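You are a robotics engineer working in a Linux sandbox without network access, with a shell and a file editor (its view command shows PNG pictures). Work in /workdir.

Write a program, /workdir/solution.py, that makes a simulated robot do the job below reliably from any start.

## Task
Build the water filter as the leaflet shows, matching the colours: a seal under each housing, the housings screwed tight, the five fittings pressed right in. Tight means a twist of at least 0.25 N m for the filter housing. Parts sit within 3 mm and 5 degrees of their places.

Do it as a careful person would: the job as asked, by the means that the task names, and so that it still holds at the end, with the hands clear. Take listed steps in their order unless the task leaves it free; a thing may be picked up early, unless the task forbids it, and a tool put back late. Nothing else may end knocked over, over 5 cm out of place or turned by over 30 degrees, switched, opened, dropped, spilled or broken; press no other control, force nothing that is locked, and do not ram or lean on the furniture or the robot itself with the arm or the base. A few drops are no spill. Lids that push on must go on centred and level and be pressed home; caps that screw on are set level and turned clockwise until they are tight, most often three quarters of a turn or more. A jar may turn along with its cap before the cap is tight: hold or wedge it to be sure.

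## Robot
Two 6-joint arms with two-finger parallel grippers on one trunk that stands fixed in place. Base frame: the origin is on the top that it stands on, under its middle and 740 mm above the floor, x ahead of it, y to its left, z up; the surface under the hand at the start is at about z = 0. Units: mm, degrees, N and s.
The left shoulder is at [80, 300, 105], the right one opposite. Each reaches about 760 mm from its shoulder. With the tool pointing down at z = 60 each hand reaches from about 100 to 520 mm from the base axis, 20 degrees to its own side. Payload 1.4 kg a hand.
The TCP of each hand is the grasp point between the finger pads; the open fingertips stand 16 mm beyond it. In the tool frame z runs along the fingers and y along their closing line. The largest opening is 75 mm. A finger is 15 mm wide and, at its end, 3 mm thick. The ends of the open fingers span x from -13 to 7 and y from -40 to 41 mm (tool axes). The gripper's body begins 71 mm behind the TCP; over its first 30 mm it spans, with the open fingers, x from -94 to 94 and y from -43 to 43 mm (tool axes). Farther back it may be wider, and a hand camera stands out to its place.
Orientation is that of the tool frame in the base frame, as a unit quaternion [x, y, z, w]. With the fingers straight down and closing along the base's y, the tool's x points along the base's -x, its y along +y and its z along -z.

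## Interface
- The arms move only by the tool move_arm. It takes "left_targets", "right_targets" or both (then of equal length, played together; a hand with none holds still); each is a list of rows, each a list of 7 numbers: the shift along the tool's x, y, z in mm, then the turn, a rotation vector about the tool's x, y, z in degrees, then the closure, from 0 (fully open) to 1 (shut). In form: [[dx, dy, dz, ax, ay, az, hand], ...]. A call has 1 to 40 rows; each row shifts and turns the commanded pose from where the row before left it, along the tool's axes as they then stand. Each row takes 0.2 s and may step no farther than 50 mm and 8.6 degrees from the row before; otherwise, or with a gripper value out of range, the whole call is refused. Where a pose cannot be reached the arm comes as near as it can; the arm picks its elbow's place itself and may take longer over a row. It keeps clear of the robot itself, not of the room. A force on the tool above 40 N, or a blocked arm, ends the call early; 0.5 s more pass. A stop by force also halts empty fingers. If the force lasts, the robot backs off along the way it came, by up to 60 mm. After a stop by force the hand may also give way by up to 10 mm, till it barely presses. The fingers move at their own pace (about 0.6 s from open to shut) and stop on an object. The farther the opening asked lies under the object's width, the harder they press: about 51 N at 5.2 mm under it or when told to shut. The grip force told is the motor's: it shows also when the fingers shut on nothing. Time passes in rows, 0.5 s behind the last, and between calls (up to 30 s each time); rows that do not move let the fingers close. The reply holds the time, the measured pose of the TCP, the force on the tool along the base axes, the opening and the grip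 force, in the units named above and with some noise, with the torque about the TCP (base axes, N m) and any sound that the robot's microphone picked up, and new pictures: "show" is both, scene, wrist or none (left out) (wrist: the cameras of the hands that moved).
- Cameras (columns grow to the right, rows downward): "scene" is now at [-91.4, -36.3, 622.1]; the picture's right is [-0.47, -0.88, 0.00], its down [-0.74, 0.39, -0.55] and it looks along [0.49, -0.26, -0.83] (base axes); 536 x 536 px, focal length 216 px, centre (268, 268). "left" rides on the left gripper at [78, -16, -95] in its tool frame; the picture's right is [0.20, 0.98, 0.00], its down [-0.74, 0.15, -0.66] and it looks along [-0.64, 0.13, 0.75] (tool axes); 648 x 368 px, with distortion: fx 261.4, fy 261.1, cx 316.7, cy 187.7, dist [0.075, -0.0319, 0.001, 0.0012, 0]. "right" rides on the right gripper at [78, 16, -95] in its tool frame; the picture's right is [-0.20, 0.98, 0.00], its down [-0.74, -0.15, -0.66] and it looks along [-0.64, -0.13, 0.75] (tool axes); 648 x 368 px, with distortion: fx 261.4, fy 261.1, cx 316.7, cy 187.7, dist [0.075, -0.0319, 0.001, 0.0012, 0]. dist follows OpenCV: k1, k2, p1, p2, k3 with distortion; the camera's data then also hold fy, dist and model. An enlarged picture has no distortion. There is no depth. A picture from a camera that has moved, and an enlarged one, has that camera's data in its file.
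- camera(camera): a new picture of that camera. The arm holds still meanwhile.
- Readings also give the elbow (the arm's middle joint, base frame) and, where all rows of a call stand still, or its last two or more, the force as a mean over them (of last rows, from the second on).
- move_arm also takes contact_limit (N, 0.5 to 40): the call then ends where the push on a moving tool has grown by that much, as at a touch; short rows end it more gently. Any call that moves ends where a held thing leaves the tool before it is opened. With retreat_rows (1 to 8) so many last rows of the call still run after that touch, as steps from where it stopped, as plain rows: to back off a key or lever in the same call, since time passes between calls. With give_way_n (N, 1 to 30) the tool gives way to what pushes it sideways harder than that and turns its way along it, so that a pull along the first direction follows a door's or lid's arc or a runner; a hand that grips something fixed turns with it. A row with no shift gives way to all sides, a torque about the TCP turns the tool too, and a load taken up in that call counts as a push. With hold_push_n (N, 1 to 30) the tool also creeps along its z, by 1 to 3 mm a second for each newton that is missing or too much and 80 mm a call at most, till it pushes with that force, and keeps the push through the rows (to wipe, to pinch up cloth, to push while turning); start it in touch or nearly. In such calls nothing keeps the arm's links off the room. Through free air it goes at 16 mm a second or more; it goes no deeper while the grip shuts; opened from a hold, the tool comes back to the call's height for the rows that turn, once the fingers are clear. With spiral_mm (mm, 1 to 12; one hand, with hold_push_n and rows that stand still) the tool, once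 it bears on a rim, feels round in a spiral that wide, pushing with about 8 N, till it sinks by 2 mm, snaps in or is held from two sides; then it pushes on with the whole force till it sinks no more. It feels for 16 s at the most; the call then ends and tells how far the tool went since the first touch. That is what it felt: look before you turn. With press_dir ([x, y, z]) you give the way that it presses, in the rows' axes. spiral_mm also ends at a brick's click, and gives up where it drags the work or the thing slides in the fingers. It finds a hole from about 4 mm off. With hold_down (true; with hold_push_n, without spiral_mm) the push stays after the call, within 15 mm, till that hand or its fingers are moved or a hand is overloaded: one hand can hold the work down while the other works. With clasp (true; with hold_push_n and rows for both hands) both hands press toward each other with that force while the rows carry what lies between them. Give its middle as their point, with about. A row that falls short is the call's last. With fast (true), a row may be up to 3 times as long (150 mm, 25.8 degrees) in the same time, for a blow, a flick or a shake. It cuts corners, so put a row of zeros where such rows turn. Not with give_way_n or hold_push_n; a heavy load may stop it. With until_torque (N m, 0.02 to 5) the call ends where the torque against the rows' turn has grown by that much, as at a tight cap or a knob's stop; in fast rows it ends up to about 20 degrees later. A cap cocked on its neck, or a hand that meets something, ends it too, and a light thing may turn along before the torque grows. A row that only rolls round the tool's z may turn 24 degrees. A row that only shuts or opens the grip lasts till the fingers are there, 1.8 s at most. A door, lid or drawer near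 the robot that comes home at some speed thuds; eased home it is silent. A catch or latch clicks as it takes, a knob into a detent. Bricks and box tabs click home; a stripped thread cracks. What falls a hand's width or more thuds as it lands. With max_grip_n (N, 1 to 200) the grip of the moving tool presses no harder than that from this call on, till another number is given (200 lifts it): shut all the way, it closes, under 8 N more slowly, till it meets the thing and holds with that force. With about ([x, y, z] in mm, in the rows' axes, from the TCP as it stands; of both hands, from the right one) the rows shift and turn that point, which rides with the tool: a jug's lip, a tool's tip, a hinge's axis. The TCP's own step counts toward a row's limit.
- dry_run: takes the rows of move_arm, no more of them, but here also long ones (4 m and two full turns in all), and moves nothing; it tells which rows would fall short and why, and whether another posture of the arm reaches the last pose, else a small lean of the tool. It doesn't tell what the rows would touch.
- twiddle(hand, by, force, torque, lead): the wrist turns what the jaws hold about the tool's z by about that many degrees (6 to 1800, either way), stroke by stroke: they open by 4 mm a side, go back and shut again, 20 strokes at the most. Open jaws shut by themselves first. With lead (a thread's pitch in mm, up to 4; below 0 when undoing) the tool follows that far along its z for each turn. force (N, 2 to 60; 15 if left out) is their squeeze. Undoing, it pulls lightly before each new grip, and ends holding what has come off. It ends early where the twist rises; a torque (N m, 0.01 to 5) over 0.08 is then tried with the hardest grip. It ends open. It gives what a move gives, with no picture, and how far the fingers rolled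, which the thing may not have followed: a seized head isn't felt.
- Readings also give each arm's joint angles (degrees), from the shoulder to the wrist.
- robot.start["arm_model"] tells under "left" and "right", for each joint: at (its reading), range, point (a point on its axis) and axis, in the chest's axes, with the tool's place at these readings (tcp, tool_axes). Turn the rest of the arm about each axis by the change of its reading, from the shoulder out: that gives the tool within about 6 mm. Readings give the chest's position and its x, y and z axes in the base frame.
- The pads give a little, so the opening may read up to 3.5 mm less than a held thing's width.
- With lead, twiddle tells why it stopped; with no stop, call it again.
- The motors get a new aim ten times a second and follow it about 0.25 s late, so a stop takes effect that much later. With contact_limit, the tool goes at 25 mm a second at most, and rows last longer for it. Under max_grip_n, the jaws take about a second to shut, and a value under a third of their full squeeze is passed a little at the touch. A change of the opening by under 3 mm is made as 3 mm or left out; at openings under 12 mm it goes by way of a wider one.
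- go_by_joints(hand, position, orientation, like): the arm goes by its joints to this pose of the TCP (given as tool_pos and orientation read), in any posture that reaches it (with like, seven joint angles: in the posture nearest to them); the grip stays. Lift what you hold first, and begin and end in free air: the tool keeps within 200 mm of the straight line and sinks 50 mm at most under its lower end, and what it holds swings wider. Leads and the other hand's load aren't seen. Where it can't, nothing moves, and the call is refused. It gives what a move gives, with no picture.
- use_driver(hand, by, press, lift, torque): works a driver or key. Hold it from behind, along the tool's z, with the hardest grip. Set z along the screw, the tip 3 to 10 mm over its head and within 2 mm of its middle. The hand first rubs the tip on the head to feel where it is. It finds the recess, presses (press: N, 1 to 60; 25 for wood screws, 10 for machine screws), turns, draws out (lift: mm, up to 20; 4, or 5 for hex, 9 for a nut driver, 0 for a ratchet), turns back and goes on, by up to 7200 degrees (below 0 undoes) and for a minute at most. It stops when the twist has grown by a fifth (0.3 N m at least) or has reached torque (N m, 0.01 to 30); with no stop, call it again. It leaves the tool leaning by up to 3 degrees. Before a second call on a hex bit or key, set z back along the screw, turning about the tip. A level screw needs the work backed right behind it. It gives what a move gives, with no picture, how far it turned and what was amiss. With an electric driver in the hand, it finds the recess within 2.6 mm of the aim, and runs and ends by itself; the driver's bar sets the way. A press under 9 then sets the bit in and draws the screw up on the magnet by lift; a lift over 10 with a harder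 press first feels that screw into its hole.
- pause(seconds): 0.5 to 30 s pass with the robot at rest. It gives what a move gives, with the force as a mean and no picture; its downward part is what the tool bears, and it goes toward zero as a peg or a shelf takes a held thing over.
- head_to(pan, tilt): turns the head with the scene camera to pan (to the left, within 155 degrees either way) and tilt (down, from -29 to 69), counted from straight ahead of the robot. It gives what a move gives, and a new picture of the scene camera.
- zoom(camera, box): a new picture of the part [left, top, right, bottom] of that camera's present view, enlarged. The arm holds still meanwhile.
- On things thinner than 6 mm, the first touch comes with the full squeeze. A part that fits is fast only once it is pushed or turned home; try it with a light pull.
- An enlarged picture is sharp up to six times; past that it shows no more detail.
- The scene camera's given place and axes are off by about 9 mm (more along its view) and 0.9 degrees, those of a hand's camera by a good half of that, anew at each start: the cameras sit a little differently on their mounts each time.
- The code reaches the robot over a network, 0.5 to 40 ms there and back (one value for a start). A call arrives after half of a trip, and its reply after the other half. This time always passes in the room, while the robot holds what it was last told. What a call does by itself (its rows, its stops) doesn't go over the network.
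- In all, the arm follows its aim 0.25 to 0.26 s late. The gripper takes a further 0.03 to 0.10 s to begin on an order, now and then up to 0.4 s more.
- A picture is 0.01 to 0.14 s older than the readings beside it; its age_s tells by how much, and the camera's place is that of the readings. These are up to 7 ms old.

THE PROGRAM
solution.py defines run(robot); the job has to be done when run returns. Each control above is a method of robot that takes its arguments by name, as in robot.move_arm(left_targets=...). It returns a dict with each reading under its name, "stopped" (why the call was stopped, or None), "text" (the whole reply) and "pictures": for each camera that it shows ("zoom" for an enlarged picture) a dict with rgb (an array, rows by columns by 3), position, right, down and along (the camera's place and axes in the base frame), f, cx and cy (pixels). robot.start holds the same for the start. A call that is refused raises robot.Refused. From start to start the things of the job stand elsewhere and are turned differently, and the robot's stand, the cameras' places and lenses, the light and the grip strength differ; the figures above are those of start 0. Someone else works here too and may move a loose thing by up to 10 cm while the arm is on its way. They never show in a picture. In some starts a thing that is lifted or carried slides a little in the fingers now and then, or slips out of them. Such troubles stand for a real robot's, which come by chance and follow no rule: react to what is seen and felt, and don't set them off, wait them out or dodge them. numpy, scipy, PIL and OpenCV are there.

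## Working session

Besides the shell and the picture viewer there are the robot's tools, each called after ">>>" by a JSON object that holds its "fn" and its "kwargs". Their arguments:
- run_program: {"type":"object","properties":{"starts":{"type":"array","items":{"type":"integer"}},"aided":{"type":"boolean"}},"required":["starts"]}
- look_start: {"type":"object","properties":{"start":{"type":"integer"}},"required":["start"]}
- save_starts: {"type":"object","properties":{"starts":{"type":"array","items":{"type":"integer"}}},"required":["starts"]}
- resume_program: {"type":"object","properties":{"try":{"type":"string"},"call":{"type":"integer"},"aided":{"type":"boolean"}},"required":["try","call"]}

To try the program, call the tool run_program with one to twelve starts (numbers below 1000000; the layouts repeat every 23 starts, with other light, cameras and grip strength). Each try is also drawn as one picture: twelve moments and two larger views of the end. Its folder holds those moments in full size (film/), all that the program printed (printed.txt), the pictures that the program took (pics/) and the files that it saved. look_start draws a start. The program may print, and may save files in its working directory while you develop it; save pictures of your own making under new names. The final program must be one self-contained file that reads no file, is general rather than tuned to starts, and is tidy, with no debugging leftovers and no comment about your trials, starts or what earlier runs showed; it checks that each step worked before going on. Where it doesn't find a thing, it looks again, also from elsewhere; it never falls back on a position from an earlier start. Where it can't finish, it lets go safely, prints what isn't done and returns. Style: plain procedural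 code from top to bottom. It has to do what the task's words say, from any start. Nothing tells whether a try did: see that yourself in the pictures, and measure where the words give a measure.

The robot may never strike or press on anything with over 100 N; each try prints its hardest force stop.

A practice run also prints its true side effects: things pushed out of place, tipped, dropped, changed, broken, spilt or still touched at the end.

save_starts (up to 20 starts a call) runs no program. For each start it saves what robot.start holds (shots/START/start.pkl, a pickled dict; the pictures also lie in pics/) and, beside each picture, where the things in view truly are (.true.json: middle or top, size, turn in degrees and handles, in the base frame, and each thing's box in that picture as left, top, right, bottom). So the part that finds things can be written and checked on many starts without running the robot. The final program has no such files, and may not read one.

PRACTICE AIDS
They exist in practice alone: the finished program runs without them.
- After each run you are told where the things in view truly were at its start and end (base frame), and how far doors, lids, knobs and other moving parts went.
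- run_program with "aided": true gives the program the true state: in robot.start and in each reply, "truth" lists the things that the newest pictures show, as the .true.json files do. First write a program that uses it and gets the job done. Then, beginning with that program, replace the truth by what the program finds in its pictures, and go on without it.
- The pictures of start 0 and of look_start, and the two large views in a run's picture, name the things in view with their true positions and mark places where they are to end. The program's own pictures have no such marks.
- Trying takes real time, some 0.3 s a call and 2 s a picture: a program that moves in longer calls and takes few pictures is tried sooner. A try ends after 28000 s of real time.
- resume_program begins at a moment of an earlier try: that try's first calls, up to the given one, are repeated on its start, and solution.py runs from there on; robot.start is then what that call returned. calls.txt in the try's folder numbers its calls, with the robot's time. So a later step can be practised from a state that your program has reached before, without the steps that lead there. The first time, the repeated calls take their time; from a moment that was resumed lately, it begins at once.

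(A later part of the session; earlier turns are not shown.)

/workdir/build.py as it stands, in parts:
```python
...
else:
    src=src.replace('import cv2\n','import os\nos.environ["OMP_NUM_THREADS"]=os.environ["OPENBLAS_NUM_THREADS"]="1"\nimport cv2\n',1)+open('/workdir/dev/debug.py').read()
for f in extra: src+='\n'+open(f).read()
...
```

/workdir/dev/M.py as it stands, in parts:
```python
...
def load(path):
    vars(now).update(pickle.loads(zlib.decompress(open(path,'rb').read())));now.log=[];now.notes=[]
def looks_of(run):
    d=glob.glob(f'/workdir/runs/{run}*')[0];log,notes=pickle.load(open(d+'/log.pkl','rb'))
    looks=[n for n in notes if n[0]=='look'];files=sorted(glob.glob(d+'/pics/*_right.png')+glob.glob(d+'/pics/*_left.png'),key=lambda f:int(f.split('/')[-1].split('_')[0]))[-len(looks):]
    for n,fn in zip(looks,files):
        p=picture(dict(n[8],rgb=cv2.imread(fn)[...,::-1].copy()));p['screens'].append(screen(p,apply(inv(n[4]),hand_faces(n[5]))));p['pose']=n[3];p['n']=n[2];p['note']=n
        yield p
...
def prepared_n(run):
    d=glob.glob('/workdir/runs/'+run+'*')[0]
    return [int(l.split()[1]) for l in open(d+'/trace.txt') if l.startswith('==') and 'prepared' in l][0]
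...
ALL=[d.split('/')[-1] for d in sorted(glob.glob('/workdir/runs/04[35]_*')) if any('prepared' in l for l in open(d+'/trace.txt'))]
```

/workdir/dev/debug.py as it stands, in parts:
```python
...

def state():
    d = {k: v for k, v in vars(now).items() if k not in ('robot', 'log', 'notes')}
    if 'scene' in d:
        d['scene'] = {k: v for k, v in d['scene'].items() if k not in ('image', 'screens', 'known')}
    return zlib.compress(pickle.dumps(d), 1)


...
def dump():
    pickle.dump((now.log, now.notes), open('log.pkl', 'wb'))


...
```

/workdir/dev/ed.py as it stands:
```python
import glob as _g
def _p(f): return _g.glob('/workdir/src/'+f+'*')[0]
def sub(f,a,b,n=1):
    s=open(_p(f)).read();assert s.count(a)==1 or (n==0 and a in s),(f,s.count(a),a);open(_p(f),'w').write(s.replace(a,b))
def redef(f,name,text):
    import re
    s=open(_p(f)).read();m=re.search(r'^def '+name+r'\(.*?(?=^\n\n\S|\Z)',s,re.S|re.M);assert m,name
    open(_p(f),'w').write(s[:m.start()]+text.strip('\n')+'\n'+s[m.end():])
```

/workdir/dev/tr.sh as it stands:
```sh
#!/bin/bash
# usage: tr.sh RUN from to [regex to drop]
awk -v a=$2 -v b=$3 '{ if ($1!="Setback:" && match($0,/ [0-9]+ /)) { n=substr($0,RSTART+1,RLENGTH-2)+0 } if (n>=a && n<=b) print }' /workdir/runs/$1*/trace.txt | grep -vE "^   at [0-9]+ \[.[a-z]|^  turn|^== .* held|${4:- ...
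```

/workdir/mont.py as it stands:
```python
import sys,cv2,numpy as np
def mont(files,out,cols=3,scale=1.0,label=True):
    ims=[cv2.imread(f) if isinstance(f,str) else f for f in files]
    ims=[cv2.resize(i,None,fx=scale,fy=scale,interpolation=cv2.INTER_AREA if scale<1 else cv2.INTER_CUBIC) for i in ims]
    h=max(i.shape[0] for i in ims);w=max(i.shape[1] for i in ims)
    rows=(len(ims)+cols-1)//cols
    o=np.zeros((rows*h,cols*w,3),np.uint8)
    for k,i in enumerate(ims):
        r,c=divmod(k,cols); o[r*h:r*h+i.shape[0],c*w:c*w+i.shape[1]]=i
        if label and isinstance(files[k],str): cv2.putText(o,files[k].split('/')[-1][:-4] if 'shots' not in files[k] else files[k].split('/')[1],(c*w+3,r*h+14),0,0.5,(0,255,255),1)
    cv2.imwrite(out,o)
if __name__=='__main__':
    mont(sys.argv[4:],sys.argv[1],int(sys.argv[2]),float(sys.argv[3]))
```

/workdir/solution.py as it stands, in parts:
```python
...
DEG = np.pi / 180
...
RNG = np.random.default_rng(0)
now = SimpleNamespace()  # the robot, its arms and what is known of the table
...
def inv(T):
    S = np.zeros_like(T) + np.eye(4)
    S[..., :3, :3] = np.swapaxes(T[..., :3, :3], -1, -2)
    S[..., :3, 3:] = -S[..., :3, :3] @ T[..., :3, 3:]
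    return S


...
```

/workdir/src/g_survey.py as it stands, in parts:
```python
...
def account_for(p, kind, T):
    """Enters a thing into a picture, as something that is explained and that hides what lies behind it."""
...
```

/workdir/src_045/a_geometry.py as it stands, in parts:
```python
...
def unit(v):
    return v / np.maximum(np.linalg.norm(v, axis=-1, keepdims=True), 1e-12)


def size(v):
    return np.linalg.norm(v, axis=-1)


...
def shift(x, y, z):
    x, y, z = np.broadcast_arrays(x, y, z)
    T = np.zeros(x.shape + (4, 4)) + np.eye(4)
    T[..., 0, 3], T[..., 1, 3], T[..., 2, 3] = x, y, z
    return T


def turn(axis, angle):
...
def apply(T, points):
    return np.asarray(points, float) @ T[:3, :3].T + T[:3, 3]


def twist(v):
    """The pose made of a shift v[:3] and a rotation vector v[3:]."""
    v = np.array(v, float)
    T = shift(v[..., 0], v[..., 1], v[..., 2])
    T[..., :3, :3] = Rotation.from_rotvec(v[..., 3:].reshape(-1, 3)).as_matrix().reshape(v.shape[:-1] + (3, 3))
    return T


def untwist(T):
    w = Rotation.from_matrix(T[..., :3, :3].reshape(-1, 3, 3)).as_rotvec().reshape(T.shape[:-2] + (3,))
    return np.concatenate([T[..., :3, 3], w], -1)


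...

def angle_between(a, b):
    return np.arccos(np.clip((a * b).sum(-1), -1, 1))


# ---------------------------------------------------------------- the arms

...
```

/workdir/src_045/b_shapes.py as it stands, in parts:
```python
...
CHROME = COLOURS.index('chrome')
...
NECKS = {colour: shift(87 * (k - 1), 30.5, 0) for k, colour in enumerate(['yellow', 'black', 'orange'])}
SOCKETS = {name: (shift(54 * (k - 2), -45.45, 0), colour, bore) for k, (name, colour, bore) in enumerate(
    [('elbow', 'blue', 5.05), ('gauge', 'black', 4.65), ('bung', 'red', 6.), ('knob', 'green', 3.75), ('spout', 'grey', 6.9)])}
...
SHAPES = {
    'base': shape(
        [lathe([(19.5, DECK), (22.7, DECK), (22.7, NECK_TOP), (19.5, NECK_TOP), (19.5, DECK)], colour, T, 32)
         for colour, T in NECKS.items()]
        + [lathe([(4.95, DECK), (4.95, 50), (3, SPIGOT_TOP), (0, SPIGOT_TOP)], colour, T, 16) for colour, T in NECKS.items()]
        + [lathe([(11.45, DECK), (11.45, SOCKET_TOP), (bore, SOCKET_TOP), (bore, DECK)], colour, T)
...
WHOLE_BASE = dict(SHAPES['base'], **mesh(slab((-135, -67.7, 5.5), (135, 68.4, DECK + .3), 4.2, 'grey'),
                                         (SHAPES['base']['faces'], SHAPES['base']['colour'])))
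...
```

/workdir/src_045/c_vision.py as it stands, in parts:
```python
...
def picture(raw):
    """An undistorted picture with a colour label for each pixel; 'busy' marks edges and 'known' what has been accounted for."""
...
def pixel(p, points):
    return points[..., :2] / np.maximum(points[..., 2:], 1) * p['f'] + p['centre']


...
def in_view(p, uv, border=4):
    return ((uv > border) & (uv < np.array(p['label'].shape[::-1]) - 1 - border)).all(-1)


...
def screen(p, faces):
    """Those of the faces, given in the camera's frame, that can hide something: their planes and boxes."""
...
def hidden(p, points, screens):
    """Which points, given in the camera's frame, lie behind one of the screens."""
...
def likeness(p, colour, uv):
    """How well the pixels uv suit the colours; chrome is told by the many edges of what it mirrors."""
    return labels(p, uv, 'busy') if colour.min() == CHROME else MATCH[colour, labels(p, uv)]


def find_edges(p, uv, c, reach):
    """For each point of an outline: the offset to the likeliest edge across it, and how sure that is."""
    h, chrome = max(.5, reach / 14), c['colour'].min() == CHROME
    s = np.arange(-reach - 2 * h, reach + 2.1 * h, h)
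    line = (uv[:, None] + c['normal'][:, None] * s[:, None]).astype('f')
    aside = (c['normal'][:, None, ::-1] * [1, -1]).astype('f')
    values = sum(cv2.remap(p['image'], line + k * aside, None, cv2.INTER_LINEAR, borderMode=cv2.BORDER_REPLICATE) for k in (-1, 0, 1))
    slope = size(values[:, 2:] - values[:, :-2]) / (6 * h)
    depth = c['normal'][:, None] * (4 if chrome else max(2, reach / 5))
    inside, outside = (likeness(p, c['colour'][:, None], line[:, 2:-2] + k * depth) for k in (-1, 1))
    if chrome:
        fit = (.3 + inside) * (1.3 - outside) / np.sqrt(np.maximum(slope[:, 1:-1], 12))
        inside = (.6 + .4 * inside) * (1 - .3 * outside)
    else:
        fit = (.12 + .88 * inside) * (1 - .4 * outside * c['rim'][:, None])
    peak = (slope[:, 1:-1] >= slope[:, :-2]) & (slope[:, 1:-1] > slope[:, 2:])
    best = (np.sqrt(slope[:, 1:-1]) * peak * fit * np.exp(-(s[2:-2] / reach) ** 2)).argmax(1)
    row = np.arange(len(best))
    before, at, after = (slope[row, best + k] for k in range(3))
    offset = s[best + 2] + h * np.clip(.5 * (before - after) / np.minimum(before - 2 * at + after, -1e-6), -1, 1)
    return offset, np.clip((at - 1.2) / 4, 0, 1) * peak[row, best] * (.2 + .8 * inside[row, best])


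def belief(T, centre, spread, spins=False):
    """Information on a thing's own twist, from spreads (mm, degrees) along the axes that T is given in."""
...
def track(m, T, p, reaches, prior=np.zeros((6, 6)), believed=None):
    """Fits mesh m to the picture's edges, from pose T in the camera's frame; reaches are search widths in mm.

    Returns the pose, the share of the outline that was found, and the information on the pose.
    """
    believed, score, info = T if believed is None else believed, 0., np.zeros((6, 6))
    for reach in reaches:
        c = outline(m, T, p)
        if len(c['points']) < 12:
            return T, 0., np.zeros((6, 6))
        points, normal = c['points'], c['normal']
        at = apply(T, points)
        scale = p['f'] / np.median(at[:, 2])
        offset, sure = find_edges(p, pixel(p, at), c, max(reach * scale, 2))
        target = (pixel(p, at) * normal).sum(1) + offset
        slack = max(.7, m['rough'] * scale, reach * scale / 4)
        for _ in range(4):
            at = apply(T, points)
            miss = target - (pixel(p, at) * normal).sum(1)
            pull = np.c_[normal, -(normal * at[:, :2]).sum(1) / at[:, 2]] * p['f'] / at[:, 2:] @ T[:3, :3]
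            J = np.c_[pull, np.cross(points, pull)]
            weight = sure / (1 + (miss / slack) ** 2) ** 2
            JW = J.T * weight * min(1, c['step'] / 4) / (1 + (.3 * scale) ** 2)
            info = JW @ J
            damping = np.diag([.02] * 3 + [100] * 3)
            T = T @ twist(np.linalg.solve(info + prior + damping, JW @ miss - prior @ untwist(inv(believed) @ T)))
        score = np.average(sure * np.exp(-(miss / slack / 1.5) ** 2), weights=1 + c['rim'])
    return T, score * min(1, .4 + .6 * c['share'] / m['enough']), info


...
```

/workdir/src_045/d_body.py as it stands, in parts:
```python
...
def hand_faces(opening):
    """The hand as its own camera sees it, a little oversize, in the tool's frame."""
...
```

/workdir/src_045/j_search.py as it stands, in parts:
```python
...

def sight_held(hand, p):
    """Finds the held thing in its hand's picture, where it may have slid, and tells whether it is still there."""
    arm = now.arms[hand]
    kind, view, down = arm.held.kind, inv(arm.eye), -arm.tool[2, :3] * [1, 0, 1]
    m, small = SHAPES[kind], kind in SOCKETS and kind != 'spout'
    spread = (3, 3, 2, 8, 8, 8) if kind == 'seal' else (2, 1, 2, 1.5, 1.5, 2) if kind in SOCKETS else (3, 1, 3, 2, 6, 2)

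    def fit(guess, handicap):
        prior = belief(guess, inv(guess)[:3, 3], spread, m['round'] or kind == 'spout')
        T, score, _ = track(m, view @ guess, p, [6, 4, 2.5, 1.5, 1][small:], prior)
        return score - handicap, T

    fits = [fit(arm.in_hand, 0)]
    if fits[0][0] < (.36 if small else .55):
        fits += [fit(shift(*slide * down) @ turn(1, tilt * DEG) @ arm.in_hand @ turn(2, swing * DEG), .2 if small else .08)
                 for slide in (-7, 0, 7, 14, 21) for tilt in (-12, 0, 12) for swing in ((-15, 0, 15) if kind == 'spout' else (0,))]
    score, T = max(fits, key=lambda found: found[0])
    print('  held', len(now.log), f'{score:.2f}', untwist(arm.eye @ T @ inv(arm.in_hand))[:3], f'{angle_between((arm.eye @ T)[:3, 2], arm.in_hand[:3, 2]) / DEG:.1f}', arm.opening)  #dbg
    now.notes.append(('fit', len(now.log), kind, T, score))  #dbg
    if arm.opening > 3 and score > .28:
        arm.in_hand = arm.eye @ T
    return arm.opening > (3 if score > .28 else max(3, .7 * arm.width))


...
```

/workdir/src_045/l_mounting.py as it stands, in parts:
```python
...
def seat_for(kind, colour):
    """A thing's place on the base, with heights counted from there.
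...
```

```bash
cd /workdir && cat > /tmp/new.py <<'E'
def outline2(m, T, p, count=220):
    """Points on the visible edges of mesh m at pose T in the camera's frame, with their outward normals."""
    facing = ((inv(T)[:3, 3] - m['faces'][:, 0]) * m['normal']).sum(1) > 0
    one, other = facing[m['one']], facing[m['other']]
    edge = np.nonzero((one != other) | (one & m['crease']))[0]
    a, b = apply(T, m['start'][edge]), apply(T, m['end'][edge])
    along = pixel(p, b) - pixel(p, a)
    ends = np.r_[0, np.cumsum(size(along) * (a[:, 2] / np.median(a[:, 2]))**POW * (a[:, 2] > 15) * (b[:, 2] > 15) * in_view(p, pixel(p, (a + b) / 2), -300))]
    step = np.clip(ends[-1] / count, 2.5, 9 if count > 100 else 99)
    marks = np.arange(step / 2, ends[-1], step)
    k = np.searchsorted(ends, marks) - 1
    edge, points = edge[k], a[k] + ((marks - ends[k]) / (ends[k + 1] - ends[k]))[:, None] * (b - a)[k]
    normal = unit(along[k])[:, ::-1] * [-1, 1] * np.where(one[edge], 1, -1)[:, None]
    own = ~hidden(p, points, [screen(p, apply(T, m['faces'][facing]))])
    seen = own & in_view(p, pixel(p, points)) & ~hidden(p, points, p['screens'] if count > 100 else [])
    edge = edge[seen]
    return dict(points=apply(inv(T), points[seen]), normal=normal[seen], rim=(one != other)[edge], step=step,
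                colour=m['colour'][np.where(one, m['one'], m['other'])[edge]], share=seen.sum() / max(own.sum(), 1))
def find_edges2(p, uv, c, reach, each):
    h, chrome = max(.5, reach / 14), c['colour'].min() == CHROME
    s = np.arange(-reach - 2 * h, reach + 2.1 * h, h)
    line = (uv[:, None] + c['normal'][:, None] * s[:, None]).astype('f')
    aside = (c['normal'][:, None, ::-1] * [1, -1]).astype('f')
    values = sum(cv2.remap(p['image'], line + k * aside, None, cv2.INTER_LINEAR, borderMode=cv2.BORDER_REPLICATE) for k in (-1, 0, 1))
    slope = size(values[:, 2:] - values[:, :-2]) / (6 * h)
    depth = c['normal'][:, None] * (4 if chrome else max(2, reach / 5))
    inside, outside = (likeness(p, c['colour'][:, None], line[:, 2:-2] + k * depth) for k in (-1, 1))
    if chrome:
        fit = (.3 + inside) * (1.3 - outside) / np.sqrt(np.maximum(slope[:, 1:-1], 12))
        inside = (.6 + .4 * inside) * (1 - .3 * outside)
    else:
        fit = (.12 + .88 * inside) * (1 - .4 * outside * c['rim'][:, None])
    peak = (slope[:, 1:-1] >= slope[:, :-2]) & (slope[:, 1:-1] > slope[:, 2:])
    best = (np.sqrt(slope[:, 1:-1]) * peak * fit * np.exp(-(s[2:-2] / each[:, None]) ** 2)).argmax(1)
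    row = np.arange(len(best))
    before, at, after = (slope[row, best + k] for k in range(3))
    offset = s[best + 2] + h * np.clip(.5 * (before - after) / np.minimum(before - 2 * at + after, -1e-6), -1, 1)
    return offset, np.clip((at - 1.2) / 4, 0, 1) * peak[row, best] * (.2 + .8 * inside[row, best])
def track2(m, T, p, reaches, prior=np.zeros((6, 6)), believed=None):
    believed, score, info = T if believed is None else believed, 0., np.zeros((6, 6))
    for reach in reaches:
        c = outline2(m, T, p)
        if len(c['points']) < 12:
            return T, 0., np.zeros((6, 6))
        points, normal = c['points'], c['normal']
        at = apply(T, points)
        scale = p['f'] / at[:, 2]
        each=np.maximum(reach * scale, 2)
        offset, sure = find_edges2(p, pixel(p, at), c, np.quantile(each,.75), each)
        target = (pixel(p, at) * normal).sum(1) + offset
        slack = np.maximum(.7, max(m['rough'], reach / 4) * scale)
        for _ in range(4):
            at = apply(T, points)
            miss = target - (pixel(p, at) * normal).sum(1)
            pull = np.c_[normal, -(normal * at[:, :2]).sum(1) / at[:, 2]] * p['f'] / at[:, 2:] @ T[:3, :3]
            J = np.c_[pull, np.cross(points, pull)]
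            weight = sure / (1 + (miss / slack) ** 2) ** 2
            JW = J.T * weight * min(1, c['step'] / 4) / (1 + (.3 * scale) ** 2)
            info = JW @ J
            damping = np.diag([.02] * 3 + [100] * 3)
            T = T @ twist(np.linalg.solve(info + prior + damping, JW @ miss - prior @ untwist(inv(believed) @ T)))
        score = np.average(sure * np.exp(-(miss / slack / 1.5) ** 2), weights=1 + c['rim'])
    return T, score * min(1, .4 + .6 * c['share'] / m['enough']), info
E
cat > /tmp/cache.py <<'E'
exec(open('/workdir/dev/M.py').read())
out={}
for run in ALL:
    d='/workdir/runs/'+run;log,notes=pickle.load(open(d+'/log.pkl','rb'))
    if run=='043_start27': continue
    looks=[n for n in notes if n[0]=='look'];files=sorted(glob.glob(d+'/pics/*_right.png')+glob.glob(d+'/pics/*_left.png'),key=lambda f:int(f.split('/')[-1].split('_')[0]))[-len(looks):]
    seq=[]
    for n,fn in zip(looks,files):
        if n[6]=='spout' and len(seq)<16:
            f={x[2]:x for x in notes if x[0]=='fit' and x[1]==n[2]}
            seq.append((n,fn,f['spout'],f['base'],np.array(log[n[2]-1][2][n[1]+'_ft_force'])))
    if seq: out[run]=seq
pickle.dump(out,open('/workdir/dev/spoutpics.pkl','wb'))
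E
python /tmp/cache.py
cat > /tmp/t.py <<'E'
exec(open('/workdir/dev/M.py').read());exec(open('/tmp/new.py').read());cv2.setNumThreads(1)
m=SHAPES['spout'];D=pickle.load(open('/workdir/dev/spoutpics.pkl','rb'));POW=float(sys.argv[2]);tr={'1':track,'2':track2}[sys.argv[1]];SY,SR=float(sys.argv[3]),float(sys.argv[4])
def ideal(T):
    a=T[:3,2];b=unit(a*[1,0,1]);T=twist(np.r_[0,0,0,np.cross(a,b)])@T
    return shift(0,-T[1,3],0)@T
ent,land,jit=[],[],[];t0=time.time()
for run,seq in D.items():
    H=seq[0][0][7];txt=''
    for n,fn,fs,fb,force in seq:
        p=picture(dict(n[8],rgb=cv2.imread(fn)[...,::-1].copy()));eye=n[4];p['screens'].append(screen(p,apply(inv(eye),hand_faces(n[5]))))
        seat=eye@fb[3]@seat_for('spout','grey').pose;best=[]
        for k in range(10):
            g=twist(RNG.normal(0,1,6)*[1.5,0,2,0,4*DEG,0]*(k>0))@ideal(H)@turn(2,RNG.normal(0,5*DEG)*(k>0))
            T,s,info=tr(m,inv(eye)@g,p,[6,4,2.5,1.5,1,.6][k%2:],belief(g,inv(g)[:3,3],(5,SY,5,SR,8,SR),True))
            best.append((s+.01*(k==0),eye@T))
        s,H2=max(best,key=lambda b:b[0]);o=(inv(seat)@H2)[:3,3];j=size(H2[:3,3]-H[:3,3]);H=H2
        if force[2]>8 and size(o[:2])<20:
            (ent if o[2]<8 else land).append(o);txt+=' (%.1f %.1f %.1f)'%tuple(o)
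        else: jit.append(j)
    if len(sys.argv)>5: print(run[-2:],'%.2f'%s,txt)
ent,land=np.array(ent),np.array(land)
print(sys.argv[1:5],'entries',len(ent),'lat rms %.2f'%np.sqrt((ent[:,:2]**2).sum(1).mean()),'z %.1f+-%.1f'%(ent[:,2].mean(),ent[:,2].std()),'| landings z %.1f+-%.1f'%(land[:,2].mean(),land[:,2].std()),'| jitter median %.2f'%np.median(jit),'%.0fs'%(time.time()-t0))
E
(python /tmp/t.py 1 0 .7 1 v; python /tmp/t.py 2 0 .7 1) > /tmp/o1 & (python /tmp/t.py 2 1 .7 1 v; python /tmp/t.py 2 1 .3 .4) > /tmp/o2; wait; cat /tmp/o1 /tmp/o2
```

```text
Traceback (most recent call last):
  File "/tmp/cache.py", line 11, in <module>
    seq.append((n,fn,f['spout'],f['base'],np.array(log[n[2]-1][2][n[1]+'_ft_force'])))
                                                   ~~~~~~~~~~~~~~^^^^^^^^^^^^^^^^^^
KeyError: 'right_ft_force'
Traceback (most recent call last):
  File "/tmp/t.py", line 2, in <module>
    m=SHAPES['spout'];D=pickle.load(open('/workdir/dev/spoutpics.pkl','rb'));POW=float(sys.argv[2]);tr={'1':track,'2':track2}[sys.argv[1]];SY,SR=float(sys.argv[3]),float(sys.argv[4])
                                    ~~~~^^^^^^^^^^^^^^^^^^^^^^^^^^^^^^^^^^^
FileNotFoundError: [Errno 2] No such file or directory: '/workdir/dev/spoutpics.pkl'
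Traceback (most recent call last):
  File "/tmp/t.py", line 2, in <module>
    m=SHAPES['spout'];D=pickle.load(open('/workdir/dev/spoutpics.pkl','rb'));POW=float(sys.argv[2]);tr={'1':track,'2':track2}[sys.argv[1]];SY,SR=float(sys.argv[3]),float(sys.argv[4])
                                    ~~~~^^^^^^^^^^^^^^^^^^^^^^^^^^^^^^^^^^^
FileNotFoundError: [Errno 2] No such file or directory: '/workdir/dev/spoutpics.pkl'
Traceback (most recent call last):
  File "/tmp/t.py", line 2, in <module>
    m=SHAPES['spout'];D=pickle.load(open('/workdir/dev/spoutpics.pkl','rb'));POW=float(sys.argv[2]);tr={'1':track,'2':track2}[sys.argv[1]];SY,SR=float(sys.argv[3]),float(sys.argv[4])
                                    ~~~~^^^^^^^^^^^^^^^^^^^^^^^^^^^^^^^^^^^
FileNotFoundError: [Errno 2] No such file or directory: '/workdir/dev/spoutpics.pkl'
Traceback (most recent call last):
  File "/tmp/t.py", line 2, in <module>
    m=SHAPES['spout'];D=pickle.load(open('/workdir/dev/spoutpics.pkl','rb'));POW=float(sys.argv[2]);tr={'1':track,'2':track2}[sys.argv[1]];SY,SR=float(sys.argv[3]),float(sys.argv[4])
                                    ~~~~^^^^^^^^^^^^^^^^^^^^^^^^^^^^^^^^^^^
FileNotFoundError: [Errno 2] No such file or directory: '/workdir/dev/spoutpics.pkl'
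```

```bash
cd /workdir && sed -i 's/log\[n\[2\]-1\]\[2\]/log[n[2]-2][2]/' /tmp/cache.py && python /tmp/cache.py && { (python /tmp/t.py 1 0 .7 1 v; python /tmp/t.py 2 0 .7 1) > /tmp/o1 & (python /tmp/t.py 2 1 .7 1 v; python /tmp/t.py 2 1 .3 .4) > /tmp/o2; wait; cat /tmp/o1 /tmp/o2; }
```

```text
Traceback (most recent call last):
  File "/tmp/cache.py", line 11, in <module>
    seq.append((n,fn,f['spout'],f['base'],np.array(log[n[2]-2][2][n[1]+'_ft_force'])))
                                                   ~~~~~~~~~~~~~~^^^^^^^^^^^^^^^^^^
KeyError: 'right_ft_force'
```

```bash
cd /workdir && sed -i "s/np.array(log\[n\[2\]-2\]\[2\]\[n\[1\]+'_ft_force'\])/[np.array(l[2][n[1]+'_ft_force']) for l in log[:n[2]] if n[1]+'_ft_force' in l[2]][-1]/" /tmp/cache.py && python /tmp/cache.py && { (python /tmp/t.py 1 0 .7 1 v; python /tmp/t.py 2 0 .7 1) > /tmp/o1 & (python /tmp/t.py 2 1 .7 1 v; python /tmp/t.py 2 1 .3 .4) > /tmp/o2; wait; cat /tmp/o1 /tmp/o2; }
```

```text
23 0.62  (-0.7 7.0 2.5)
25 0.76  (-0.9 0.8 4.1)
26 0.78  (-4.3 0.5 9.3) (7.1 -2.1 16.2) (6.9 -3.9 16.7) (6.1 -4.9 17.0) (7.2 -4.4 16.9) (7.2 -3.5 16.4) (6.7 -4.8 16.9)
35 0.81  (0.2 -0.5 4.2)
36 0.74  (-0.6 -0.0 4.9)
38 0.77  (0.3 -0.6 4.6)
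39 0.73  (-1.9 -1.3 4.1)
40 0.72  (-0.8 -7.1 15.1) (-2.0 -11.3 16.6) (-5.8 -2.6 16.1) (-1.2 -12.0 15.3)
41 0.79  (-0.0 0.2 5.1)
42 0.80  (-0.4 -0.4 4.5)
44 0.82  (0.4 -0.3 4.9)
45 0.77  (-4.4 -1.1 2.9)
46 0.78  (-0.8 3.3 6.6)
['1', '0', '.7', '1'] entries 11 lat rms 2.86 z 4.4+-1.0 | landings z 15.7+-2.1 | jitter median 0.76 46s
['2', '0', '.7', '1'] entries 11 lat rms 1.28 z 4.5+-1.4 | landings z 15.8+-1.9 | jitter median 0.60 44s
23 0.56  (-0.6 2.1 0.6)
25 0.70  (-1.5 2.2 3.6)
26 0.72  (-2.7 1.1 10.0) (4.5 -2.6 14.5) (7.0 -3.8 16.7) (6.2 -4.7 16.8) (7.3 -4.2 16.9) (7.9 -3.5 16.6) (6.7 -4.7 16.8)
35 0.76  (0.0 0.0 4.2)
36 0.72  (-0.2 0.1 4.9)
38 0.74  (0.1 0.1 4.7)
39 0.65  (-2.2 -1.1 4.0)
40 0.72  (-0.7 -7.5 15.3) (-2.1 -11.2 16.9) (-7.5 0.1 15.6) (-1.7 -11.1 15.1)
41 0.73  (0.0 0.1 5.0)
42 0.74  (-0.3 0.0 4.4)
44 0.80  (0.2 -0.2 5.0)
45 0.69  (-2.3 -1.0 4.0)
46 0.76  (-0.7 2.6 7.2)
['2', '1', '.7', '1'] entries 11 lat rms 1.69 z 4.3+-1.5 | landings z 15.6+-1.9 | jitter median 0.95 46s
['2', '1', '.3', '.4'] entries 11 lat rms 1.42 z 3.9+-2.5 | landings z 15.8+-1.9 | jitter median 0.79 43s
```

```bash
cd /workdir && python - <<'E'
exec(open('/workdir/dev/ed.py').read())
sub('c','''    """For each point of an outline: the offset to the likeliest edge across it, and how sure that is."""
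    h, chrome''','''    """For each point of an outline: the offset to the likeliest edge across it, within about its reach, and how sure that is."""
    reach = np.quantile(reaches, .75)
    h, chrome''')
sub('c','def find_edges(p, uv, c, reach):','def find_edges(p, uv, c, reaches):')
sub('c','np.exp(-(s[2:-2] / reach) ** 2)','np.exp(-(s[2:-2] / reaches[:, None]) ** 2)')
sub('c',"scale = p['f'] / np.median(at[:, 2])","scale = p['f'] / at[:, 2]")
sub('c',"c, max(reach * scale, 2))","c, np.maximum(reach * scale, 2))")
sub('c',"slack = max(.7, m['rough'] * scale, reach * scale / 4)","slack = np.maximum(.7, max(m['rough'], reach / 4) * scale)")
redef('j','sight_held','''
def squared(grasp, T):
    """The pose in the hand nearest to T that the flat pads leave to a thing that is gripped across its axis."""
    T = twist([0, 0, 0, *np.cross(T[:3, 2], unit(T[:3, 2] * [1, 0, 1]))]) @ T
    return shift(0, inv(grasp.tool)[1, 3] - T[1, 3], 0) @ T


def sight_held(hand, p):
    """Finds the held thing in its hand's picture, where it may have slid, and tells whether it is still there."""
    arm = now.arms[hand]
    kind, view, down = arm.held.kind, inv(arm.eye), -arm.tool[2, :3] * [1, 0, 1]
    m, small, loose = SHAPES[kind], kind in SOCKETS and kind != 'spout', kind == 'seal' or arm.grasp.odd
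    spread = ((3, 3, 2, 8, 8, 8) if loose else (2, 1, 2, 1.5, 1.5, 2) if small
              else (5, .7, 5, 1, 8, 1) if kind == 'spout' else (3, 1, 3, 2, 6, 2))

    def fit(guess, handicap):
        prior = belief(guess, inv(guess)[:3, 3], spread, m['round'] or kind == 'spout')
        T, score, _ = track(m, view @ guess, p, [6, 4, 2.5, 1.5, 1, .6][small:5 + (kind == 'spout')], prior)
        return score - handicap, T

    def jogged(T):
        return twist(RNG.normal(0, [1.5, 0, 2, 0, 4 * DEG, 0])) @ T @ turn(2, RNG.normal(0, 5 * DEG))

    was = arm.in_hand if loose else squared(arm.grasp, arm.in_hand)
    fits = [fit(was, 0)]
    if fits[0][0] < (.36 if small else .55):
        fits += [fit(shift(*slide * down) @ turn(1, tilt * DEG) @ was @ turn(2, swing * DEG), .2 if small else .08)
                 for slide in (-7, 0, 7, 14, 21) for tilt in (-12, 0, 12) for swing in ((-15, 0, 15) if kind == 'spout' else (0,))]
    for _ in range(12 * (kind == 'spout')):
        fits.append(fit(jogged(squared(arm.grasp, arm.eye @ max(fits, key=lambda found: found[0])[1])), .015))
    score, T = max(fits, key=lambda found: found[0])
    print('  held', len(now.log), f'{score:.2f}', untwist(arm.eye @ T @ inv(arm.in_hand))[:3], f'{angle_between((arm.eye @ T)[:3, 2], arm.in_hand[:3, 2]) / DEG:.1f}', arm.opening)  #dbg
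    now.notes.append(('fit', len(now.log), kind, T, score))  #dbg
    if arm.opening > 3 and score > .28:
        arm.in_hand = arm.eye @ T
    return arm.opening > (3 if score > .28 else max(3, .7 * arm.width))
''')
sub('a','''

def angle_between(a, b):
    return np.arccos(np.clip((a * b).sum(-1), -1, 1))
''','')
s=open('/workdir/dev/debug.py').read()
open('/workdir/dev/debug.py','w').write(s.replace("def state():","def angle_between(a, b):\n    return np.arccos(np.clip((a * b).sum(-1), -1, 1))\n\n\ndef state():"))
open('/workdir/dev/M.py','a').write("def angle_between(a, b): return np.arccos(np.clip((a * b).sum(-1), -1, 1))\n")
E
cat > dev/replay.py <<'E'
# replays the held-thing pictures: old against new offsets from the seat at entries; base fits old against new
exec(open('/workdir/dev/M.py').read());cv2.setNumThreads(1)
import io,contextlib,collections
R=collections.defaultdict(list);B=[]
for run in sys.argv[1:]:
    d=glob.glob(f'/workdir/runs/{run}*')[0];log,notes=pickle.load(open(d+'/log.pkl','rb'));at(run,prepared_n(run))
    H=None;seats=[seat_for(k,c) for c in NECKS for k in ('seal','housing',c)]+[seat_for(k,SOCKETS[k][1]) for k in SOCKETS]
    for p in looks_of(run):
        n=p['note'];kind=n[6]
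        if not kind: H=None;continue
        f={x[2]:x for x in notes if x[0]=='fit' and x[1]==n[2]};arm=now.arms[n[1]]
        if H is None: H=n[7];G=SimpleNamespace(tool=inv(H),odd=abs(H[1,2])>.02);G.tool=inv(shift(0,(0 if abs(H[1,3])<4 else H[1,3])-H[1,3],0)@H)
        vars(arm).update(held=SimpleNamespace(kind=kind),in_hand=H,grasp=G,eye=n[4],tool=n[3]@inv(n[4]),opening=n[5],width=n[5]);now.notes=[]
        with contextlib.redirect_stdout(io.StringIO()): sight_held(n[1],p)
        H=arm.in_hand;s=now.notes[-1][4]
        account_for(p,kind,arm.tool@H)
        Tb,sb,_=track(WHOLE_BASE,f['base'][3],p,[8,5,3,2,1.2],belief(p['pose']@f['base'][3],WHOLE_BASE['centre'],[3,3,3,.6,.6,.6]))
        T0,s0,_=Tb,sb,0
        for st in seats:
            if st.kind==kind:
                o=(inv(f['base'][3]@st.pose)@f[kind][3])[:3,3];o2=(inv(f['base'][3]@st.pose)@inv(n[4])@H)[:3,3];o3=(inv(Tb@st.pose)@inv(n[4])@H)[:3,3]
                if o[2]<st.inside and size(o[:2])<6: R['cart' if kind in NECKS else kind].append(np.r_[size(o[:2]),size(o2[:2]),size(o3[:2]),o[2],o2[2],f[kind][4],s,f['base'][4],sb])
for k,v in R.items():
    v=np.array(v);print(k,len(v),'lat rms old/new/newbase',np.sqrt((v[:,:3]**2).mean(0)),'z',v[:,3:5].mean(0),v[:,3:5].std(0),'scores',v[:,5:].mean(0))
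E
python dev/replay.py 045_start3{5,6,7,8,9} 045_start40 > /tmp/o1 2>&1 & python dev/replay.py 045_start4{1,2,3,4,5,6} > /tmp/o2 2>&1; wait; cat /tmp/o1 /tmp/o2
```

```text
seal 17 lat rms old/new/newbase [0.85 0.84 0.85] z [16.2  15.83] [0.94 1.15] scores [0.62 0.64 0.77 0.78]
cart 18 lat rms old/new/newbase [3.05 3.21 3.23] z [1.82 1.16] [3.46 2.6 ] scores [0.58 0.61 0.72 0.65]
housing 15 lat rms old/new/newbase [1.45 1.19 1.31] z [10.41 10.28] [1.   0.97] scores [0.5  0.5  0.62 0.52]
bung 8 lat rms old/new/newbase [1.89 1.57 1.7 ] z [1.86 2.38] [2.36 2.19] scores [0.63 0.62 0.73 0.37]
gauge 5 lat rms old/new/newbase [0.76 0.63 0.65] z [4.75 4.81] [0.35 0.31] scores [0.77 0.77 0.54 0.26]
elbow 5 lat rms old/new/newbase [1.36 1.22 1.54] z [6.31 6.36] [0.57 0.64] scores [0.6  0.6  0.66 0.43]
spout 5 lat rms old/new/newbase [2.05 4.08 3.93] z [5.54 6.68] [2.58 4.34] scores [0.71 0.74 0.65 0.37]
knob 4 lat rms old/new/newbase [1.64 2.11 2.01] z [6.64 6.92] [0.16 0.46] scores [0.58 0.57 0.48 0.2 ]
seal 18 lat rms old/new/newbase [0.82 0.84 0.85] z [16.28 16.01] [0.61 0.89] scores [0.63 0.63 0.76 0.76]
cart 18 lat rms old/new/newbase [2.32 3.21 3.23] z [0.03 0.97] [1.08 2.53] scores [0.55 0.55 0.73 0.64]
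housing 17 lat rms old/new/newbase [1.08 1.12 0.99] z [10.51 10.6 ] [0.56 0.62] scores [0.57 0.57 0.64 0.5 ]
bung 6 lat rms old/new/newbase [1.72 1.65 1.5 ] z [2.99 2.9 ] [4.11 3.93] scores [0.6  0.59 0.64 0.4 ]
gauge 5 lat rms old/new/newbase [1.41 1.33 1.26] z [4.14 4.16] [1.05 1.04] scores [0.72 0.73 0.54 0.29]
elbow 5 lat rms old/new/newbase [1.27 0.96 0.89] z [4.58 4.84] [3.29 3.29] scores [0.75 0.74 0.7  0.34]
spout 5 lat rms old/new/newbase [1.93 1.39 1.4 ] z [4.77 4.85] [1.1  0.85] scores [0.74 0.78 0.61 0.35]
knob 4 lat rms old/new/newbase [0.85 0.84 0.97] z [6.9  6.96] [0.95 1.  ] scores [0.54 0.53 0.55 0.21]
```

```bash
cd /workdir && sed -e "s/^        H=arm.in_hand;s=now.notes\[-1\]\[4\]/&\n        if kind in NECKS: print(run[-2:],n[2],kind[:3],'old',(n[4]@f[kind][3])[:3,3].round(1),(n[4]@f[kind][3])[:3,2],'%.2f'%f[kind][4],'new',H[:3,3].round(1),H[:3,2],'%.2f'%s)/" -e "s/if not kind: H=None/if kind not in NECKS: H=None/" dev/replay.py > /tmp/r2.py && python /tmp/r2.py 045_start4{1,2,3} | awk 'NR%4==1||NR%4==0' | sed 's/  */ /g' | head -30
```

```text
41 139 yel old [15.6 0.4 45.1] [-0.33 -0. -0.94] 0.64 new [15.6 0.4 45.1] [-0.33 -0. -0.94] 0.64
41 147 yel old [15. 0.5 45.3] [-0.33 -0. -0.94] 0.46 new [15.1 0.5 45.3] [-0.33 0. -0.94] 0.49
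41 162 bla old [ 7.8 0.6 43.8] [-0.04 -0.02 -1. ] 0.37 new [12.4 0.5 45.2] [-0.15 0.01 -0.99] 0.36
41 170 bla old [ 8.2 0.1 46.7] [-0.13 0. -0.99] 0.53 new [13.3 -0.7 44.7] [-0.15 0.02 -0.99] 0.48
41 182 ora old [ 8.7 0.4 47.5] [-0.17 -0. -0.99] 0.58 new [ 8.8 0.4 47.4] [-0.17 -0. -0.99] 0.58
41 189 ora old [ 6.7 -0. 46.5] [-0.13 0.01 -0.99] 0.52 new [ 8.4 0.2 46.5] [-0.15 0. -0.99] 0.54
42 119 yel old [ 9.6 0.5 48. ] [-0.18 -0. -0.98] 0.69 new [ 9.5 0.6 47.9] [-0.18 -0. -0.98] 0.67
42 126 yel old [ 7.1 -0. 47.5] [-0.14 0.01 -0.99] 0.49 new [10.6 0.6 47.6] [-0.18 -0. -0.98] 0.54
42 140 bla old [23.1 -0.2 59.5] [-0.35 0.01 -0.94] 0.40 new [23.3 0.2 60.1] [-0.37 0.01 -0.93] 0.47
42 145 bla old [20.9 1.1 66.7] [-0.29 -0.01 -0.96] 0.56 new [20.9 1.1 66.6] [-0.29 -0.01 -0.96] 0.65
42 148 bla old [20.8 1.2 66.7] [-0.29 -0.01 -0.96] 0.66 new [20.8 1.2 66.7] [-0.29 -0.01 -0.96] 0.66
42 168 bla old [-0.6 0.4 49. ] [ 0. 0. -1.] 0.69 new [-0.5 0.2 49. ] [ 0. 0. -1.] 0.63
42 171 bla old [ 1. -0.3 48.6] [-0.01 0.01 -1. ] 0.53 new [ 1.1 -0. 48.5] [-0.01 0.01 -1. ] 0.55
42 191 ora old [16.8 0.8 49.4] [-0.41 0.02 -0.91] 0.60 new [16.7 0.6 49.5] [-0.41 0. -0.91] 0.53
42 196 ora old [16. 1.1 49.8] [-0.41 0.02 -0.91] 0.46 new [15.6 0.1 49.9] [-0.41 0.01 -0.91] 0.42
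43 144 yel old [12.7 0.4 45. ] [-0.17 -0. -0.98] 0.70 new [12.7 0.4 45. ] [-0.17 -0. -0.98] 0.69
43 147 yel old [11.6 0.1 45.1] [-0.17 -0. -0.99] 0.53 new [11.1 -0. 45.3] [-0.16 -0. -0.99] 0.55
43 166 bla old [-9.8 -0.5 64.7] [ 0.16 0.01 -0.99] 0.49 new [-9.8 -0.6 64.7] [ 0.16 0.01 -0.99] 0.49
43 170 bla old [-11.1 0.3 64.8] [ 0.17 0. -0.99] 0.54 new [-11.1 0.2 64.9] [ 0.17 0. -0.99] 0.56
43 188 ora old [11.1 0.4 47.9] [-0.18 -0. -0.98] 0.54 new [11.1 0.4 47.9] [-0.18 -0. -0.98] 0.61
43 192 ora old [ 9. -0. 47.4] [-0.15 0. -0.99] 0.48 new [ 7.8 -0. 39.7] [-0.16 0. -0.99] 0.55
```

```bash
cd /workdir && cat > /tmp/t.py <<'E'
exec(open('/workdir/dev/M.py').read());cv2.setNumThreads(1)
import re
old={};old.update(globals());exec(open('/workdir/src_045/c_vision.py').read(),old)
R=[]
for run in ('045_start35','045_start38','045_start41','045_start44'):
    d=glob.glob(f'/workdir/runs/{run}*')[0];log,notes=pickle.load(open(d+'/log.pkl','rb'));N=prepared_n(run)
    for p in looks_of(run):
        if p['n']>N+40: break
        f=[x for x in notes if x[0]=='fit' and x[1]==p['n'] and x[2]=='base'][0]
        if f[4]<.5: continue
        T0=f[3]@twist(RNG.normal(0,[2,2,1,.003,.003,.01]));pr=belief(p['pose']@T0,WHOLE_BASE['centre'],[6,6,6,1.2,1.2,1.2])
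        a=old['track'](WHOLE_BASE,T0,p,[8,5,3,2,1.2],pr);b=track(WHOLE_BASE,T0,p,[8,5,3,2,1.2],pr)
        R.append((a[1],b[1],size((inv(a[0])@b[0])[:3,3]),size((inv(a[0])@f[3])[:3,3]),size((inv(b[0])@f[3])[:3,3])))
R=np.array(R);print(len(R),np.median(R,0),np.quantile(R,.9,axis=0))
E
python /tmp/t.py; dev/tr.sh 045_start41 826 1000 "held|off|travel" | grep -v "^ search" | head -30; grep -n "knob" runs/045_start41/trace.txt | head -5
```

```text
117 [0.78 0.78 0.02 0.04 0.04] [0.84 0.84 0.15 0.17 0.17]
 measured 826 0.67 base 0.67 [ 0.2 -0. -0.1 0.1 -0.7 0.7]
== 826 done spout cpu 176 t 1761
 found knob 0.65 [ 220.3 -451.1 12. ] [0.7 0.6 0.5]
PLAN 829 knob 27.4 right [ 220.3 -451.1 12. ] relay odd [-0.9 -0.2 -0.4] [30.8 4.5 29.5] [ 0 0 -40]
 seen 832 knob 0.23 0.70 [ 219.7 -449.7 11.9] [-0.6 1.4 -0.1] [0.7 0.6 0.5]
 seen 834 knob 0.32 0.84 [ 238.3 -442.4 13.1] [18. 8.7 1.1] [-1. -0.2 0. ]
 drift 852 [ 0.9 -1. 1.2 -0.4 -0.8 0.3]
 found knob 0.58 [ 224.7 -451.3 12. ] [0.3 0.8 0.5]
PLAN 860 knob 22.2 right [ 224.7 -451.3 12. ] [-0.5 0. -0.9] [14. 0. 35.2] [ 0 0 -33]
 seen 863 knob 0.32 0.74 [ 226.3 -451.1 12.1] [1.6 0.2 0.1] [0.3 0.8 0.5]
 seen 865 knob 0.27 0.70 [ 225.8 -450.1 12. ] [1.1 1.2 0. ] [0.4 0.8 0.5]
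 drift 879 [-1.5 -0.4 0.1 0.2 1.6 0.3]
 found knob 0.56 [ 231.1 -447.6 11.9] [-0.2 0.8 0.5]
PLAN 884 knob 43.4 right [ 231.1 -447.6 11.9] relay odd [-0.2 0.5 -0.8] [ 10.3 -14.4 36.9] [ 0 0 -40]
 seen 888 knob 0.30 0.83 [ 235.6 -444.6 12. ] [4.5 3. 0.1] [-0.9 0.1 0.5]
 seen 890 knob 0.34 0.84 [ 234.7 -441.3 11.9] [3.6 6.3 0.1] [-0.9 -0.1 0.5]
 BASE MOVED 901 0.59 [ 4.7 -0.9 -1.8 -0.3 -0.1 0.1]
 found knob 0.58 [ 226.9 -451.5 11.9] [0.2 0.9 0.5]
PLAN 907 knob 24.1 right [ 226.9 -451.5 11.9] relay odd [-0.6 0.2 -0.8] [21.3 -5.1 38. ] [ 0 0 -40]
 seen 909 knob 0.29 0.79 [ 238.6 -444.6 13. ] [11.7 6.9 1.1] [-1. 0. -0.]
 seen 911 knob 0.40 0.73 [ 234. -452.5 14.8] [ 7.1 -1. 2.8] [-0.4 0.9 -0. ]
 drift 913 [-1.3 -0.3 -0.2 -0.1 2. 0.2]
 found knob 0.66 [ 229.6 -454.1 11.9] [-0.3 0.8 0.5]
PLAN 945 knob 30.4 right [ 229.6 -454.1 11.9] relay odd [-0.2 0.4 -0.9] [ 9.6 -12. 42.9] [ 0 0 -40]
 seen 947 knob 0.32 0.80 [ 236.7 -440.6 15.1] [ 7.1 13.5 3.2] [-0.9 -0.3 -0. ]
 seen 949 knob 0.43 0.68 [ 233.7 -452.9 11.5] [ 4.2 1.2 -0.4] [-0.3 0.8 0.5]
 at 952 [-0.8 -0. -2.3] [-2.6 6.8 6.4]
 grip 953 29.5 28.6693561039657 [-1. 0.2 -1.6] [-2.5 4. 4.7]
 LAY 955 28.7 [ 258.2 -429. 2.5] [-0.4 0.7 0.5]
 seen 961 knob 0.67 0.86 [ 240.2 -417.9 19.4] [-9.7 -3.1 7.4] [ 0. -0. -1.]
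19:  search 46 right ['knob', 'elbow'] [ 241.4 -418.5    8. ] 215 of 618
21:  search 49 right ['knob', 'elbow'] [ 287.7 -430.4    8. ] 238 of 707
23:  search 51 left ['knob'] [ 230.7 -429.6    8. ] 97 of 453
24:  search 54 left ['knob'] [352.3 190.4   8. ] 78 of 389
25:  search 56 left ['knob'] [ 235.4 -425.9    8. ] 58 of 322
```

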